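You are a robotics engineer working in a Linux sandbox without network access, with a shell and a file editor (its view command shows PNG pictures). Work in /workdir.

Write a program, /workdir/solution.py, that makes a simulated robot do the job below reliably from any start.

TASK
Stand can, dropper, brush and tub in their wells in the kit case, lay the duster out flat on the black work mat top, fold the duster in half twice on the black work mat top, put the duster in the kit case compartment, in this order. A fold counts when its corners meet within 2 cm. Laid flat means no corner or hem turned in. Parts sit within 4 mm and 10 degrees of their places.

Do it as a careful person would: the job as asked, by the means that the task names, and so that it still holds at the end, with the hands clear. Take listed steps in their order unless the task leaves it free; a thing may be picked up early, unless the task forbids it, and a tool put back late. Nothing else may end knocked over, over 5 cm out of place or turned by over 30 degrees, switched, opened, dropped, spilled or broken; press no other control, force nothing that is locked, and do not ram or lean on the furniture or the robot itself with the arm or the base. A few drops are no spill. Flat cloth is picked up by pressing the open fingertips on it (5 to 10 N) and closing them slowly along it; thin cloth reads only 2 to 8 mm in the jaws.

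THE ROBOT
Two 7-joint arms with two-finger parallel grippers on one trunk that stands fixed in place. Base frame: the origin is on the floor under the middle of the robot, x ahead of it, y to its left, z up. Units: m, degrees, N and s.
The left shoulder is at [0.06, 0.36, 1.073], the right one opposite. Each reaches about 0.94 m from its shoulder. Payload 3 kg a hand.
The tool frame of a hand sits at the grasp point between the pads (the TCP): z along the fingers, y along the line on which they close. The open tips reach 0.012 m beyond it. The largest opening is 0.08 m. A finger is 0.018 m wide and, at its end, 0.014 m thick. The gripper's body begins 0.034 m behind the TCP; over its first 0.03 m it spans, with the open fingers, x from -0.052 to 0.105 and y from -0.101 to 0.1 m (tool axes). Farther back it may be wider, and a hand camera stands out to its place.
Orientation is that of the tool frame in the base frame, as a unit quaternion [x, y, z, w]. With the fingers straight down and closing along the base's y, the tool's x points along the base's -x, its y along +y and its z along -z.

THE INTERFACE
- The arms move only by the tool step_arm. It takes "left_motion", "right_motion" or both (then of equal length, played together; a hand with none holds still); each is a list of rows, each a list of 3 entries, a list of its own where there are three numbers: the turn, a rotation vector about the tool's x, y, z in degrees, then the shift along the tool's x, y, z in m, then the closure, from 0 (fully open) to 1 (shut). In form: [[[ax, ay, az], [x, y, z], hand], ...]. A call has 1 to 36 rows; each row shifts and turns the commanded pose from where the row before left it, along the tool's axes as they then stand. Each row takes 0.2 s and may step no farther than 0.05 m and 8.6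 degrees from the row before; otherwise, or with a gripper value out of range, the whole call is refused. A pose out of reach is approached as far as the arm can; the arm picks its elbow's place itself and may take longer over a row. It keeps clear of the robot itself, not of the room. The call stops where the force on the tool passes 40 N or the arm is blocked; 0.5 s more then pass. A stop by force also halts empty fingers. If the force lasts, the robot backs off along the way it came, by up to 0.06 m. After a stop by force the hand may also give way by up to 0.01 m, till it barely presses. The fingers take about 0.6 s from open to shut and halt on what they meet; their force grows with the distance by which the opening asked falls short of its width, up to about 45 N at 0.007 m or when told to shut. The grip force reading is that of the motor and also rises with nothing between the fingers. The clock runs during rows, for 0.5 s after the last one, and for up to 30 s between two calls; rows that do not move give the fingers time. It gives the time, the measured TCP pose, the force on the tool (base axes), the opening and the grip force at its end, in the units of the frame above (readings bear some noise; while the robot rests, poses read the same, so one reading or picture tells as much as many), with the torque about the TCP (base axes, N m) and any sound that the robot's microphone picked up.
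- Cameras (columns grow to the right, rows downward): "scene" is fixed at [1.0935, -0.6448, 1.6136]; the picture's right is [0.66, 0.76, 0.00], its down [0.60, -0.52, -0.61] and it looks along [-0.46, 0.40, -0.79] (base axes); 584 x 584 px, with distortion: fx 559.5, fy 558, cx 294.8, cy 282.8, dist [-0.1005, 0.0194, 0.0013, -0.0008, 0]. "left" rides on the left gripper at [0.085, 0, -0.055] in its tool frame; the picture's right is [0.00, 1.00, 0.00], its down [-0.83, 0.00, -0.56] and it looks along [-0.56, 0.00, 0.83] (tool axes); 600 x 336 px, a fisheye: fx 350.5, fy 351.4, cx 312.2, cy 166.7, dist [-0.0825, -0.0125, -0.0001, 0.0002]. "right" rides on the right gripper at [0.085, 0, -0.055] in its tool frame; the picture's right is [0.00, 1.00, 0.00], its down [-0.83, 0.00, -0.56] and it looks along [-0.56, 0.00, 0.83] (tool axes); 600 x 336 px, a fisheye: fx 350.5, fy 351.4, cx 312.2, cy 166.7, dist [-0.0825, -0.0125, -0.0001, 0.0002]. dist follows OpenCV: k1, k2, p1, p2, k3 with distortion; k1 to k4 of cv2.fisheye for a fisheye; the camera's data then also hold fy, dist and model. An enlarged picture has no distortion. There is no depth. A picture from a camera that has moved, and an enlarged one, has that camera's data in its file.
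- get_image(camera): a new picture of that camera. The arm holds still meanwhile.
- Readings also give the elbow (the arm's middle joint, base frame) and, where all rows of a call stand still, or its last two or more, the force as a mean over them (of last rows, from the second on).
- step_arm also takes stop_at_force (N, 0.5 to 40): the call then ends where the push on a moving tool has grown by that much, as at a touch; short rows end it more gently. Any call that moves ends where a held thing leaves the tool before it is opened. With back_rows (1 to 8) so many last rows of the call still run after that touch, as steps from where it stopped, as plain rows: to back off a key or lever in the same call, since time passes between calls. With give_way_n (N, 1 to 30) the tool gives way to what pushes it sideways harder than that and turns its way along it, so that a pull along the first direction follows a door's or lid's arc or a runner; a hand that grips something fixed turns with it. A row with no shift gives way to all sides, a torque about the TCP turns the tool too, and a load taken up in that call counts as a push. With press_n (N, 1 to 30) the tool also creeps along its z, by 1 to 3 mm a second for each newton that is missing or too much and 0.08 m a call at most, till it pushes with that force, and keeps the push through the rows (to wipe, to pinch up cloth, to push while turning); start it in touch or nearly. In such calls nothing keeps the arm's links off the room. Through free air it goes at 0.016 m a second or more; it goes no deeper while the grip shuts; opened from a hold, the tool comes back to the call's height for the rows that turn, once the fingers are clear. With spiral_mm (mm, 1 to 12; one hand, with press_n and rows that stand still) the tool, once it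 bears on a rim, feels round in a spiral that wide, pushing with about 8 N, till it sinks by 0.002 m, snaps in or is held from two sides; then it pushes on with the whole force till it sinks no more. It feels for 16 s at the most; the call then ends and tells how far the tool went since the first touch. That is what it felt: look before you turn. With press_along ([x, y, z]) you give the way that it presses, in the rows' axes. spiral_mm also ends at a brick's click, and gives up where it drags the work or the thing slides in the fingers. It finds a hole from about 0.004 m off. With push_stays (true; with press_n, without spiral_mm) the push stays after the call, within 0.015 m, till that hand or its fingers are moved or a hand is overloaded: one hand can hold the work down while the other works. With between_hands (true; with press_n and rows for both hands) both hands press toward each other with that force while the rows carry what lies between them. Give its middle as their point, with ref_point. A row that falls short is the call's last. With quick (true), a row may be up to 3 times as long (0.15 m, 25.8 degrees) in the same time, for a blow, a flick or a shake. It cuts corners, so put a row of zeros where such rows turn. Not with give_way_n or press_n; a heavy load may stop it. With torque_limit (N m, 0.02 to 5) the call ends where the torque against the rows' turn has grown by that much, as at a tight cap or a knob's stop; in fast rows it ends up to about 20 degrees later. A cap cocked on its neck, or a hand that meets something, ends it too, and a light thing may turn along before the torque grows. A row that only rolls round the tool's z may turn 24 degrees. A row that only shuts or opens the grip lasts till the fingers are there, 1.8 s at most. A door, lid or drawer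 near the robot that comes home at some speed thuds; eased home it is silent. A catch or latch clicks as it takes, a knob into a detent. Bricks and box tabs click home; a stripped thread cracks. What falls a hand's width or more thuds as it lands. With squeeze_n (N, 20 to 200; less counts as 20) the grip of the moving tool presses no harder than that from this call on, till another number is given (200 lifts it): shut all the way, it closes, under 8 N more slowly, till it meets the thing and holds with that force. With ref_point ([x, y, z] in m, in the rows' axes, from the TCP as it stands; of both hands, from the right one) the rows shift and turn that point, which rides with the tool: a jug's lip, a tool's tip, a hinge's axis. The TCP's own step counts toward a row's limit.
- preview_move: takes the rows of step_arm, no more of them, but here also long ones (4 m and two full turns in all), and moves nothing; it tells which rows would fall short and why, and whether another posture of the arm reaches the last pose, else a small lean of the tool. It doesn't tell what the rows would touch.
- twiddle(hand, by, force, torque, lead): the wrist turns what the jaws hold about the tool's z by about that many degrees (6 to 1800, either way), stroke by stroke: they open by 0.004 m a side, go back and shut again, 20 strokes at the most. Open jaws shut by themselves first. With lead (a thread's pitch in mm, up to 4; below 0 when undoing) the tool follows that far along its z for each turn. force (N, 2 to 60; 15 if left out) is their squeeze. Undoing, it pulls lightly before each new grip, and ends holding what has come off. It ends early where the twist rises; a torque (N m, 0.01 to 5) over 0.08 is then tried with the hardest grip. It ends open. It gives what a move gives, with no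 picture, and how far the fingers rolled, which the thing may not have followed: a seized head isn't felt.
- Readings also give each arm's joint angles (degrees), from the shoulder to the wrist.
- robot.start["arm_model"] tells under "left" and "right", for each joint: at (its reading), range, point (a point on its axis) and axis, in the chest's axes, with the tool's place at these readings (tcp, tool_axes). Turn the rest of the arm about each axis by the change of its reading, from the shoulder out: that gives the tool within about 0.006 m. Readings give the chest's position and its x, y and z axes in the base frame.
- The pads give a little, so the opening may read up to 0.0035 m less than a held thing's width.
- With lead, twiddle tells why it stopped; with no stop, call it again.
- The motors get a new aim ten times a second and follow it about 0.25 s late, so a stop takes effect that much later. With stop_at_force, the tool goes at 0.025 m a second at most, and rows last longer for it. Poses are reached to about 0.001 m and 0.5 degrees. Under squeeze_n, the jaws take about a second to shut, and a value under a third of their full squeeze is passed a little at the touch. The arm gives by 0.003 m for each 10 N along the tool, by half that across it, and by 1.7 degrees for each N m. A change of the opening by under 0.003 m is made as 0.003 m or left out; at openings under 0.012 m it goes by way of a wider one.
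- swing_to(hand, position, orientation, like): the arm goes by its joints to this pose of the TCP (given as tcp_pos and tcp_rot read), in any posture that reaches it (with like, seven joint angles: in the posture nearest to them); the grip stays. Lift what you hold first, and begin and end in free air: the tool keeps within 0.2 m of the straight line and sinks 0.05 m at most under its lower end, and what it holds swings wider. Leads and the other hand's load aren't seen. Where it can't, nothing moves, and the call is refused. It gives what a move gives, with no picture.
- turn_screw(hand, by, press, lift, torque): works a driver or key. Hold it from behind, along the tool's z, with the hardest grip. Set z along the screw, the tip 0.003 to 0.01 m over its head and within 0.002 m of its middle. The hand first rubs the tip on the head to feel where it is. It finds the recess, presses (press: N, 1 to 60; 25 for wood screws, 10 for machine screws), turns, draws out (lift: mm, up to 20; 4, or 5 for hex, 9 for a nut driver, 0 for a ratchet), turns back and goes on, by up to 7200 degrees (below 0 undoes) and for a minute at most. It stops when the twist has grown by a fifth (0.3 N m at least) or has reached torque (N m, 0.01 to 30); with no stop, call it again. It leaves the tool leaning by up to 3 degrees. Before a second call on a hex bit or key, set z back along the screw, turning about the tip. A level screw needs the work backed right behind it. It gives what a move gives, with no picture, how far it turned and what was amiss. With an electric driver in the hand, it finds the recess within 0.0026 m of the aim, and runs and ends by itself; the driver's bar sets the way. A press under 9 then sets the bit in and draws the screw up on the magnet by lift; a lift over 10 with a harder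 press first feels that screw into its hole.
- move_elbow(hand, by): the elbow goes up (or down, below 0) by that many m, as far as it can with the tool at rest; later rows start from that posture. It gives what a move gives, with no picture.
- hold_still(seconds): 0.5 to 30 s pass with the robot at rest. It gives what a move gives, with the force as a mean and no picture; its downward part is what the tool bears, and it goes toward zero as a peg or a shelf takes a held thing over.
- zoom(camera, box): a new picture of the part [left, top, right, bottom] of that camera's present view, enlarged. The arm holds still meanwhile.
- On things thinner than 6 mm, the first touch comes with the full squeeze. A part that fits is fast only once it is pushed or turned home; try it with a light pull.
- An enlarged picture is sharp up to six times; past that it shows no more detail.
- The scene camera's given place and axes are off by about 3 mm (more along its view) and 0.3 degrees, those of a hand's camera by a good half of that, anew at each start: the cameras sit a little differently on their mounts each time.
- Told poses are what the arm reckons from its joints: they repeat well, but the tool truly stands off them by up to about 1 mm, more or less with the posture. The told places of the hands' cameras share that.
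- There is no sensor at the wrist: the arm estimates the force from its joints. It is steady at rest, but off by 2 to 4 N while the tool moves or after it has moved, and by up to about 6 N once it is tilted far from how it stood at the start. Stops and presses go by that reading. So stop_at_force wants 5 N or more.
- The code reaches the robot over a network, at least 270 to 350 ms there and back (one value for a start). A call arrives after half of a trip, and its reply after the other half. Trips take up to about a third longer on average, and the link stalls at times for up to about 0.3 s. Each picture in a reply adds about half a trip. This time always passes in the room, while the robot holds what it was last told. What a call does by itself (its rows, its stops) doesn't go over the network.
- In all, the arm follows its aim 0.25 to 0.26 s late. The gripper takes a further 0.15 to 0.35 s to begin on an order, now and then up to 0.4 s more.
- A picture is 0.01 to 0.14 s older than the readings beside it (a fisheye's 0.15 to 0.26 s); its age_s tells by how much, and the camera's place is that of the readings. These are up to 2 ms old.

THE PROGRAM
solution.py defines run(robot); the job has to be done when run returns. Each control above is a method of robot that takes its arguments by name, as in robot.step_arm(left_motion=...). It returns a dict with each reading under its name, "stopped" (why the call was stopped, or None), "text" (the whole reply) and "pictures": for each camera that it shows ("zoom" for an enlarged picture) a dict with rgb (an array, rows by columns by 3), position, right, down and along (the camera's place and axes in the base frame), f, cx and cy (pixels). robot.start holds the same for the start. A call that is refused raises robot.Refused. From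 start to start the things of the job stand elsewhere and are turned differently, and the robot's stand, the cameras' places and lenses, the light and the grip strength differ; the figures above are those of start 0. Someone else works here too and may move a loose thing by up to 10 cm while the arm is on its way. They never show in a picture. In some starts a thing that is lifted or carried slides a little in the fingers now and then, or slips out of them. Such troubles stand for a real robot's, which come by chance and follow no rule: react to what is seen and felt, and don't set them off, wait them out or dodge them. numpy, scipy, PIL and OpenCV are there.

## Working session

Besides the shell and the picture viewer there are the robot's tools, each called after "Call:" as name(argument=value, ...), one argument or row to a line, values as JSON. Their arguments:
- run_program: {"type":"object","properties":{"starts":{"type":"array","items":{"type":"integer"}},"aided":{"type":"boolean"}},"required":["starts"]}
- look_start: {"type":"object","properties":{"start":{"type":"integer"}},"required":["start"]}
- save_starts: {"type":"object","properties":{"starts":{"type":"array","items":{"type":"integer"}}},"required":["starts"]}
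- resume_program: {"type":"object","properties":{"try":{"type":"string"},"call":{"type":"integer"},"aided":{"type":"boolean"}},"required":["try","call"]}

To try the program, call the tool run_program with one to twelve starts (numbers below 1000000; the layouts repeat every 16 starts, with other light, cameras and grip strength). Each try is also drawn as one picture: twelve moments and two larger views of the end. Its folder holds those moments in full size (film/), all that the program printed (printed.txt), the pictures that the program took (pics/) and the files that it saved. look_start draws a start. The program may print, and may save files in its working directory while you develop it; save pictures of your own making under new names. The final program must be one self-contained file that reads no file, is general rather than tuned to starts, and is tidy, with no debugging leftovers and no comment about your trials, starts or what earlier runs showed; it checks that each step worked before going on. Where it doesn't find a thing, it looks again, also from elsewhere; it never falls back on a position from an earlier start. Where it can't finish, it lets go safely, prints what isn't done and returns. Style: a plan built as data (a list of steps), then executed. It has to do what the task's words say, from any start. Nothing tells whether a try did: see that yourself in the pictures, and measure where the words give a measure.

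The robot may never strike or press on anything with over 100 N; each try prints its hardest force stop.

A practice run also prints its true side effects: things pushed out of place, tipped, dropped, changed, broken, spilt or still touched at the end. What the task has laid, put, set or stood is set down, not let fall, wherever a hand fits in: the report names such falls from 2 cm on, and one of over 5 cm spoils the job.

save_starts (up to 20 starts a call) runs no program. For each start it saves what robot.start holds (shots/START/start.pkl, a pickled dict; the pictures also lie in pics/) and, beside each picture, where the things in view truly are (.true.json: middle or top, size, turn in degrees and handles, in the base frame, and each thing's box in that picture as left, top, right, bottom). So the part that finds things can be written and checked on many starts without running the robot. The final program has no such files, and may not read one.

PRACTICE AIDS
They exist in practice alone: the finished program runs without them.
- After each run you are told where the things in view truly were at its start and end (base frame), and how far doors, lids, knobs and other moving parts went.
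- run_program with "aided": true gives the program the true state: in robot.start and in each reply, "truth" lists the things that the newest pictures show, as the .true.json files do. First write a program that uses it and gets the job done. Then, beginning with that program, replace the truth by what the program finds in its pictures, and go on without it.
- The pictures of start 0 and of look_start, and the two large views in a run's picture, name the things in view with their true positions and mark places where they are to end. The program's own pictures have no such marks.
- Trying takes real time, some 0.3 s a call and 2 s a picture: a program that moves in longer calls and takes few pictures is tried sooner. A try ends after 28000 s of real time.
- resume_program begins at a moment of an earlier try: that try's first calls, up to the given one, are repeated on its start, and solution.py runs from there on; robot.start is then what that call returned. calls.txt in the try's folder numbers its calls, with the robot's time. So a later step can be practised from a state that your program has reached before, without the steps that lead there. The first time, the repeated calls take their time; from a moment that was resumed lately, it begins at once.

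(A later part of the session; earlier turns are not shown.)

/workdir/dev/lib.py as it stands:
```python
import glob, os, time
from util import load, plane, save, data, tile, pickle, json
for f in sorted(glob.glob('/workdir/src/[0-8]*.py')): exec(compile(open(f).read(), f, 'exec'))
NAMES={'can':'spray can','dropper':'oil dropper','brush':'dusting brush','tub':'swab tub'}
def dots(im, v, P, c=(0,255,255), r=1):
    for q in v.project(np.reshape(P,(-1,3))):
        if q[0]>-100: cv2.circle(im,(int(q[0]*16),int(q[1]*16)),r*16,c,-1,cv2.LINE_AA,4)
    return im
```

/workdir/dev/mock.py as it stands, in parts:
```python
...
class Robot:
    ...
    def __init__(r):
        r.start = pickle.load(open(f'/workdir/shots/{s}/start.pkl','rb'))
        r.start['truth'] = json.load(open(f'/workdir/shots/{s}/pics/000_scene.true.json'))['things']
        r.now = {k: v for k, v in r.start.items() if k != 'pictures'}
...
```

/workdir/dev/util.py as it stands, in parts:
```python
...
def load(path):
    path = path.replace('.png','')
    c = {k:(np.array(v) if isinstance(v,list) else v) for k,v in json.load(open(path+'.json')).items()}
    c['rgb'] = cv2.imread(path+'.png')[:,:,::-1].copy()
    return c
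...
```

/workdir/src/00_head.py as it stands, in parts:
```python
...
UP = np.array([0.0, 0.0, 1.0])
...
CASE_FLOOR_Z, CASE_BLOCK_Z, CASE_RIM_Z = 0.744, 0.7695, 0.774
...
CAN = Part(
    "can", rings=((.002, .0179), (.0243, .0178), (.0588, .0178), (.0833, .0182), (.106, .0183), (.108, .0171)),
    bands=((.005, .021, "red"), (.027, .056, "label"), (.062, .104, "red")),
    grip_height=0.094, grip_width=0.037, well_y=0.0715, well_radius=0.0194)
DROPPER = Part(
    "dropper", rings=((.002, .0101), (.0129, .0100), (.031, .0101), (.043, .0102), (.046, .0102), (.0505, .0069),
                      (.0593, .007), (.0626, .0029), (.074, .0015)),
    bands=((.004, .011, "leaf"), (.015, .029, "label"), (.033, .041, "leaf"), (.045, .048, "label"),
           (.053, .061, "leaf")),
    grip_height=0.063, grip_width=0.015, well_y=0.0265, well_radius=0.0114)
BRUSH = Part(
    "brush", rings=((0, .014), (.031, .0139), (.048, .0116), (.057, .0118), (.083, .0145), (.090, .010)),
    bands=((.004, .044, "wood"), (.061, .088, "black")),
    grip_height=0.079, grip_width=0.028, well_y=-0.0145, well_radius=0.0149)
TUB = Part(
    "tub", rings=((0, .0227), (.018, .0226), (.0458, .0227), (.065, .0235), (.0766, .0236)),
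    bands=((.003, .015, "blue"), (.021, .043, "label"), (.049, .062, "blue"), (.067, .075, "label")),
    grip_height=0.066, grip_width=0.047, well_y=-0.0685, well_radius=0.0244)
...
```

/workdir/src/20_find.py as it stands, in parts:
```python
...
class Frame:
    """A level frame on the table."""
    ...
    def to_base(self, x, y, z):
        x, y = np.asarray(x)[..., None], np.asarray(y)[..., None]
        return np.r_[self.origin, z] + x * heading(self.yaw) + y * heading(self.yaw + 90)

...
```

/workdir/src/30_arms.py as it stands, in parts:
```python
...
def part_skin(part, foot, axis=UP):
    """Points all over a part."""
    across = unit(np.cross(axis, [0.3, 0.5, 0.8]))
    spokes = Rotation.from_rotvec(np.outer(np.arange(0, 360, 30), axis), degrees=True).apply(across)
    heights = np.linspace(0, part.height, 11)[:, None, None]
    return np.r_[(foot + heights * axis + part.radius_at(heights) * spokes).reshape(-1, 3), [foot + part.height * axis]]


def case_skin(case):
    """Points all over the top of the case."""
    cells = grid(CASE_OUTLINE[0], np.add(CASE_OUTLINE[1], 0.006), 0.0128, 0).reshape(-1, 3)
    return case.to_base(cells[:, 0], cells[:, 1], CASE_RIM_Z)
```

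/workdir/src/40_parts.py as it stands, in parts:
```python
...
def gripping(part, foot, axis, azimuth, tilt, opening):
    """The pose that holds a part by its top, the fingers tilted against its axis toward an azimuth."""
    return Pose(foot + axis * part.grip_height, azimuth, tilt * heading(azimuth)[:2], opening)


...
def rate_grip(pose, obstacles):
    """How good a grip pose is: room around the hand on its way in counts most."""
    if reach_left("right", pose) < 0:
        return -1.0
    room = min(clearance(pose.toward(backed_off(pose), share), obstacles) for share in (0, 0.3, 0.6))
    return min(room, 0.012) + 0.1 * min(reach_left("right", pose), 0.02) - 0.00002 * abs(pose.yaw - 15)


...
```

View /tmp/a.png

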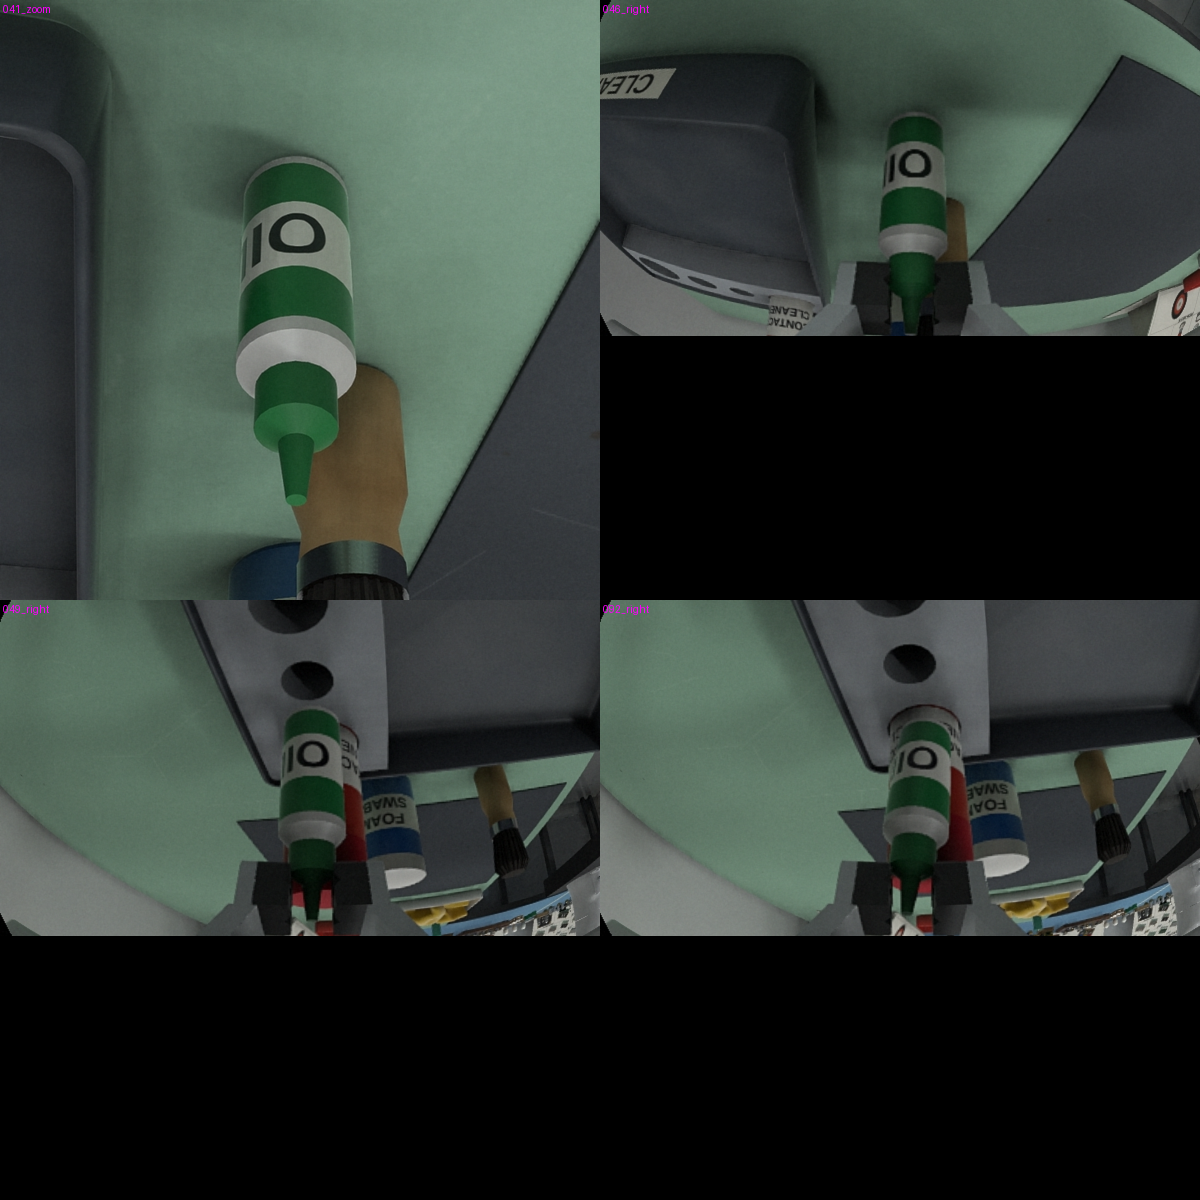

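```bash
cd /workdir; for f in runs/0{08,09,10,11,12,20}_*/log.txt; do echo -n "$f "; sed -n '/===== dropper/,/===== brush/p' $f | grep -E "^#.* r1 " | head -1 | sed 's/.*| r//' | tr '\n' ' '; sed -n '/===== dropper/,/===== brush/p' $f | grep -c touch; done; sed -n '/===== can/,/===== cloth/p' runs/020_start8/log.txt | grep -E "=====|touch|fit_wells" | cut -c1-170
```

```text
runs/008_start1/log.txt 0
runs/008_start12/log.txt 0
runs/008_start14/log.txt 0
runs/008_start3/log.txt 0
runs/008_start6/log.txt 0
runs/008_start9/log.txt 0
runs/009_start14/log.txt 0
runs/010_start11/log.txt 0
runs/010_start2/log.txt  [0.586, -0.3529, 0.8051] F[-0.4, -2.0, 4.4] w0.0127 g21.6 1
runs/010_start3/log.txt  [0.5626, -0.3621, 0.8587] F[0.4, -0.1, -0.6] w0.0323 g0.0 1
runs/010_start5/log.txt  [0.5863, -0.354, 0.8047] F[-0.8, -0.2, 3.2] w0.0126 g25.1 1
runs/010_start7/log.txt  [0.5566, -0.324, 0.8043] F[-0.7, -0.3, 3.7] w0.0128 g22.6 1
runs/010_start8/log.txt  [0.9372, -0.3287, 0.8019] F[-0.1, 0.3, 0.3] w0.0175 g44.4 1
runs/011_start20/log.txt 0
runs/011_start24/log.txt 0
runs/011_start4/log.txt 0
runs/011_start8/log.txt 0
runs/012_start11/log.txt 0
runs/012_start13/log.txt  [0.6146, -0.3778, 0.801] F[-1.1, 0.3, 0.6] w0.0194 g23.1 4
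runs/012_start5/log.txt  [0.5867, -0.354, 0.8042] F[-1.7, -1.5, 5.0] w0.0128 g25.1 1
runs/012_start8/log.txt  [0.9359, -0.327, 0.8066] F[-0.2, 0.1, 3.0] w0.0125 g44.2 1
runs/020_start13/log.txt  [0.6156, -0.3781, 0.8057] F[-0.8, 0.3, 2.4] w0.0126 g23.0 48
runs/020_start17/log.txt  [0.6877, -0.3641, 0.805] F[-2.0, -0.3, 2.4] w0.0128 g23.5 1
runs/020_start4/log.txt  [0.6893, -0.37, 0.859] F[-1.8, -0.4, 0.2] w0.0336 g0.0 1
runs/020_start8/log.txt  [0.9365, -0.3281, 0.805] F[-0.7, -1.0, 2.6] w0.0125 g43.7 1
===== can
    fit_wells [ 0.7992 -0.5161] -0.22 0.94
#26 t=45.1 real=67 r8,stop_at_force=7 STOP row 8 (right hand): touch  | r [0.7999, -0.4443, 0.8393] F[0.5, -0.6, 1.2] w0.036 g43.4
===== dropper
    fit_wells [ 0.7985 -0.5159] -0.12 0.62
#43 t=73.0 real=109 r8,stop_at_force=7 STOP row 8 (right hand): touch  | r [0.7996, -0.4891, 0.8093] F[0.0, -2.0, 1.7] w0.0125 g43.9
===== brush
    fit_wells [ 0.7981 -0.5138] 0.45 0.88
#60 t=100.7 real=149 r8,stop_at_force=7 STOP row 7 (right hand): touch  | r [0.7978, -0.5288, 0.824] F[0.9, -0.1, 1.2] w0.0255 g44.0
===== tub
    fit_wells [ 0.7981 -0.5134] 0.45 0.65
#76 t=125.0 real=187 r8,stop_at_force=7 STOP row 4 (right hand): touch  | r [0.8005, -0.5807, 0.8382] F[0.6, -1.2, 1.2] w0.046 g43.9
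#78 t=127.9 real=192 r9,stop_at_force=7 STOP row 4 (right hand): touch  | r [0.8019, -0.5798, 0.8383] F[0.6, -0.9, 0.2] w0.046 g44.0
#80 t=130.7 real=196 r8,stop_at_force=7 STOP row 4 (right hand): touch  | r [0.8012, -0.579, 0.8381] F[0.4, -1.0, 1.2] w0.046 g44.1
#82 t=133.6 real=201 r8,stop_at_force=7 STOP row 4 (right hand): touch  | r [0.7999, -0.5789, 0.8383] F[0.0, -1.3, 0.6] w0.046 g43.9
#84 t=136.4 real=205 r8,stop_at_force=7 STOP row 4 (right hand): touch  | r [0.7994, -0.5799, 0.8383] F[0.8, -0.9, 1.3] w0.046 g43.9
#87 t=142.4 real=216 r8,stop_at_force=7 STOP row 7 (right hand): touch  | r [0.8003, -0.5814, 0.8128] F[0.8, -0.4, 1.6] w0.046 g44.1
===== cloth
```

```bash
cd /workdir; for f in runs/0{08,10,12,20}_*/log.txt; do grep -H "^mount" $f | python3 -c "
import sys,numpy as np
for l in sys.stdin:
    a,b=l.split(':mount'); m=np.array(eval(b)); print(a[5:-8], np.degrees(m[:3]).round(2), (m[3:]*1e3).round(1))"; done; sed -n 1,16p runs/020_start13/log.txt | cut -c1-150; cat dev/t_wells.py
```

```text
010_start11 [-0.35  0.12 -0.26] [-1.3 -1.3 -2.5]
010_start2 [ 0.29 -0.04 -0.11] [ 0.7 -0.1 -0.8]
010_start3 [ 0.02 -0.09 -0.01] [ 0.6  0.6 -0.7]
010_start5 [0.05 0.1  0.02] [ 0.9  0.5 -1.3]
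010_start7 [-0.05  0.18 -0.25] [0.9 0.5 1.1]
010_start8 [ 0.15  0.04 -0.13] [ 0.6 -0.4  0.8]
012_start11 [-0.01 -0.02 -0.44] [-0.6  0.6 -3.1]
012_start13 [-0.27  0.03  0.23] [ 0.3 -2.   0.9]
012_start5 [-0.28 -0.06 -0.02] [ 1.6 -1.9 -0.1]
012_start8 [ 0.42  0.02 -0.13] [ 1.1  2.6 -2.3]
020_start13 [0.88 0.06 0.04] [ 0.4  4.9 -3.2]
020_start17 [ 0.16  0.11 -0.  ] [-0.8  1.3  0.5]
020_start4 [0.02 0.01 0.  ] [ 0.5  0.1 -1.5]
020_start8 [ 0.34 -0.1  -0.12] [ 1.2  1.5 -1. ]
    find_case Frame(origin=array([ 0.8  , -0.527]), yaw=0.0)
    find_mat Frame(origin=array([ 0.734, -0.154]), yaw=0.0)
#1 t=2.3 real=3 l5   | l [0.4989, 0.3004, 1.0196] F[1.0, -1.4, 0.2] w0.0799 g0.1
#2 t=5.8 real=7 r13   | r [0.7345, -0.573, 0.9514] F[-1.7, 1.7, 0.0] w0.0799 g0.0
#3 zoom camera=right,box=[151, 0, 476, 324]
    find_case Frame(origin=array([ 0.8  , -0.515]), yaw=0.0)
#4 t=10.2 real=14 r13   | r [0.7436, -0.5157, 0.9781] F[0.2, -0.4, 0.2] w0.0799 g0.1
#5 zoom camera=right,box=[184, 0, 443, 258]
#6 t=12.0 real=17 r3   | r [0.7455, -0.5149, 0.9006] F[-0.8, 0.3, 1.3] w0.0799 g0.2
#7 zoom camera=right,box=[144, 0, 480, 336]
#8 t=16.1 real=22 r14   | r [0.7405, -0.4774, 0.9326] F[-1.3, 0.4, 0.3] w0.0799 g0.0
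#9 zoom camera=right,box=[165, 0, 462, 297]
    fit_wells [ 0.7987 -0.5167] 0.07 0.98
mount [0.015281, 0.001112, 0.000615, 0.000444, 0.004857, -0.003157]
===== can
#10 t=19.0 real=27 r7   | r [0.7476, -0.181, 1.0546] F[-2.0, -0.6, -0.2] w0.0799 g0.1
from util import *
from scipy.spatial.transform import Rotation
from scipy.optimize import least_squares
exec(open('../src/10_view.py').read())
OFF=np.array([0.069,0.025,-0.016,-0.069]); RAD=np.array([0.0193,0.0114,0.0149,0.0244])
def edges(v,c,r,span):
    a=np.linspace(0,2*np.pi,72,endpoint=False); d=np.stack([np.cos(a),np.sin(a),0*a],-1)
    s=np.arange(-span,span,0.0001)
    P=c+d[:,None]*(r+s)[None,:,None]
    g=np.log(v.sample(P).mean(-1)+10)
    g=v.sample(P).mean(-1)
    from scipy.ndimage import gaussian_filter1d
    dg=gaussian_filter1d(g,4,axis=1,order=1,mode='nearest')
    k=dg.argmax(1); ok=v.shows(P).all(1)&(k>3)&(k<len(s)-4)
    p=P[np.arange(len(a)),k][ok]
    return (p-v.origin)@v.axes
for run in sorted(__import__('os').listdir('../runs')):
    if not run.startswith('007'): continue
    T,log=data(run); c=np.array(T['kit case compartment']['top'])
    V=[View(e['zoom']) for e in log if e['tag']=='well']
    x=np.r_[np.zeros(6),np.c_[np.full(4,c[0]+0.122),c[1]+OFF].ravel(),RAD,0.768]
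    def res(x,prior=True):
        out=[]
        for v,Es in zip(V,E):
            v.seat(x[:6])
            for j,e in enumerate(Es):
                d=e@v.axes.T; p=v.origin+d*((x[18]-v.origin[2])/d[:,2:])
                out.append((np.linalg.norm(p[:,:2]-x[6+2*j:8+2*j],axis=1)-x[14+j])/0.0005)
        if prior: out+= [x[:3]/0.003*3, x[3:6]/0.002*3]
        return np.concatenate(out)
    for span in (0.005,0.003,0.0015):
        for v in V: v.seat(x[:6])
        E=[[edges(v,np.r_[x[6+2*j:8+2*j],x[18]],x[14+j],span) for j in range(4)] for v in V]
        x=least_squares(res,x,loss='soft_l1',x_scale=0.001).x
    W=x[6:14].reshape(4,2)-c[:2]
    print(run,'rot',np.degrees(x[:3]).round(2),'t',(x[3:6]*1e3).round(1),'z',x[18].round(4),'rms',(res(x,False).std()*0.5).round(2))
    print('   x',(W[:,0]*1e3).round(2),'y',(W[:,1]*1e3).round(2),'r',(x[14:18]*1e3).round(2))
```

```bash
cd /workdir; cat dev/t_plan.py; cat > dev/t_plan2.py <<'E'
from lib import *
import sys
for s in range(16):
    T={t['name']:t for t in json.load(open(f'/workdir/shots/{s}/pics/000_scene.true.json'))['things']}
    if not all(n in T for n in NAMES.values()): print(s,'missing'); continue
    K=np.array(T['kit case compartment']['top'][:2]); case=Frame(K+[0.124,0],0.0)
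    line=f'{s:2d} '
    for h,w in ((0.0635,0.014),(0.052,0.0204),(0.049,0.0204)):
        part=replace(DROPPER,grip_height=h,grip_width=w)
        obs=np.concatenate([case_skin(case),part_skin(CAN,case.to_base(0,CAN.well_y,CASE_FLOOR_Z))]+[part_skin(p,np.r_[T[NAMES[p.name]]['centre'][:2],0.74]) for p in (BRUSH,TUB)])
        foot=np.r_[T['oil dropper']['centre'][:2],0.74]; best=[]
        for tilt in (0,10,15,20,25,30,38,45):
            r=[max((rate_grip(gripping(part,f,UP,az,tilt,w+sl),obs),az) for az in range(-100,131,10)) for f,sl in ((foot,0.018),(case.to_base(0,part.well_y,CASE_FLOOR_Z),0.008))]
            best.append((min(r[0][0],r[1][0]),tilt,r))
        b=max(best); line+=f"| h{h} tilt {b[1]:2d} pick {b[2][0][0]*1e3:5.1f}@{b[2][0][1]:4d} place {b[2][1][0]*1e3:5.1f}@{b[2][1][1]:4d} "
    print(line)
E
cd dev; python3 t_plan2.py
```

```text
from lib import *
class A:
    def can_follow(s,*a): return True
for s in range(16):
    T={t['name']:t for t in json.load(open(f'../shots/{s}/pics/000_scene.true.json'))['things']}
    b=Bench.__new__(Bench); b.arms=A(); b.case=Frame(np.array(T['kit case compartment']['top'][:2])+[0.124,0],0); b.seated=[]
    b.spots={p:(np.r_[T[NAMES[p.name]]['centre'][:2],0.74],UP) for p in PARTS}
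    out=[]; t0=time.time()
    for p in PARTS:
        try:
            a,c=b.plan_grip(p); o=b.obstacles(p)
            out.append(f"{p.name[0]} t{np.hypot(*a.lean):.0f} {a.yaw:4d}>{c.yaw:4d} c{clearance(a,o)*1e3:3.0f},{clearance(c,o)*1e3:3.0f} r{reach_left('right',a)*1e3:3.0f},{reach_left('right',c)*1e3:3.0f}")
        except Trouble as e: out.append(str(e))
        b.spots[p]=(b.well(p),UP)
    print(s,' | '.join(out),round(time.time()-t0,1))
 0 | h0.0635 tilt 25 pick  13.5@  40 place  12.7@  80 | h0.052 tilt 20 pick   8.9@  30 place   7.5@  80 | h0.049 tilt 20 pick   7.9@  30 place   4.6@  80 
 1 | h0.0635 tilt 15 pick  13.9@  20 place  10.6@  70 | h0.052 tilt 25 pick  12.5@  90 place   7.4@  60 | h0.049 tilt 25 pick  10.5@  90 place   4.5@  60 
 2 | h0.0635 tilt 30 pick  13.9@  20 place  12.7@  80 | h0.052 tilt 25 pick  13.9@  20 place   7.9@  60 | h0.049 tilt 25 pick  13.9@  20 place   5.1@  90 
 3 | h0.0635 tilt 30 pick  13.9@  20 place  12.7@  80 | h0.052 tilt 25 pick  13.9@  20 place   7.9@  60 | h0.049 tilt 25 pick  13.9@  20 place   5.1@  90 
 4 | h0.0635 tilt 30 pick  13.9@  20 place  12.7@  80 | h0.052 tilt 25 pick  13.9@  10 place   7.9@  60 | h0.049 tilt 25 pick  13.9@  10 place   5.1@  90 
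 5 | h0.0635 tilt 30 pick  13.9@  20 place  12.7@  80 | h0.052 tilt 25 pick  13.9@  20 place   7.9@  60 | h0.049 tilt 25 pick  13.9@  20 place   5.1@  90 
 6 | h0.0635 tilt 25 pick  13.9@  10 place  12.7@  80 | h0.052 tilt 25 pick  10.4@ 130 place   7.9@  60 | h0.049 tilt 25 pick   8.7@ 130 place   5.1@  90 
 7 | h0.0635 tilt 30 pick  13.9@  20 place  12.7@  80 | h0.052 tilt 25 pick  13.9@  20 place   7.9@  60 | h0.049 tilt 25 pick  13.9@  20 place   5.1@  90 
 8 | h0.0635 tilt 38 pick  11.9@ -20 place   2.5@  60 | h0.052 tilt 38 pick  11.7@ -20 place  -2.9@  20 | h0.049 tilt 38 pick  11.6@ -20 place  -4.8@  20 
 9 | h0.0635 tilt 25 pick  13.9@  20 place  12.7@  80 | h0.052 tilt 25 pick  13.9@  20 place   7.9@  60 | h0.049 tilt 25 pick  13.9@  20 place   5.0@  60 
10 | h0.0635 tilt 30 pick  13.9@  20 place  12.7@  80 | h0.052 tilt 25 pick  13.2@  10 place   7.9@  60 | h0.049 tilt 25 pick  13.1@  10 place   5.1@  90 
11 | h0.0635 tilt 30 pick  13.9@  20 place  12.7@  80 | h0.052 tilt 25 pick  13.9@  10 place   7.9@  60 | h0.049 tilt 25 pick  13.7@  30 place   5.1@  90 
12 | h0.0635 tilt 20 pick  13.1@  20 place  12.7@  80 | h0.052 tilt 25 pick  10.3@ -80 place   7.9@  60 | h0.049 tilt 25 pick  10.3@ -80 place   5.1@  90 
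13 | h0.0635 tilt 30 pick  13.9@  20 place  12.7@  80 | h0.052 tilt 25 pick  13.3@  50 place   7.9@  60 | h0.049 tilt 25 pick  13.1@  60 place   5.1@  90 
14 | h0.0635 tilt 30 pick  13.5@  40 place  12.7@  80 | h0.052 tilt 25 pick  13.4@  40 place   7.9@  60 | h0.049 tilt 25 pick  13.3@  50 place   5.1@  90 
15 | h0.0635 tilt 30 pick  13.9@  20 place  12.7@  80 | h0.052 tilt 25 pick  13.9@  20 place   7.9@  60 | h0.049 tilt 25 pick  13.9@  20 place   5.1@  90 
```

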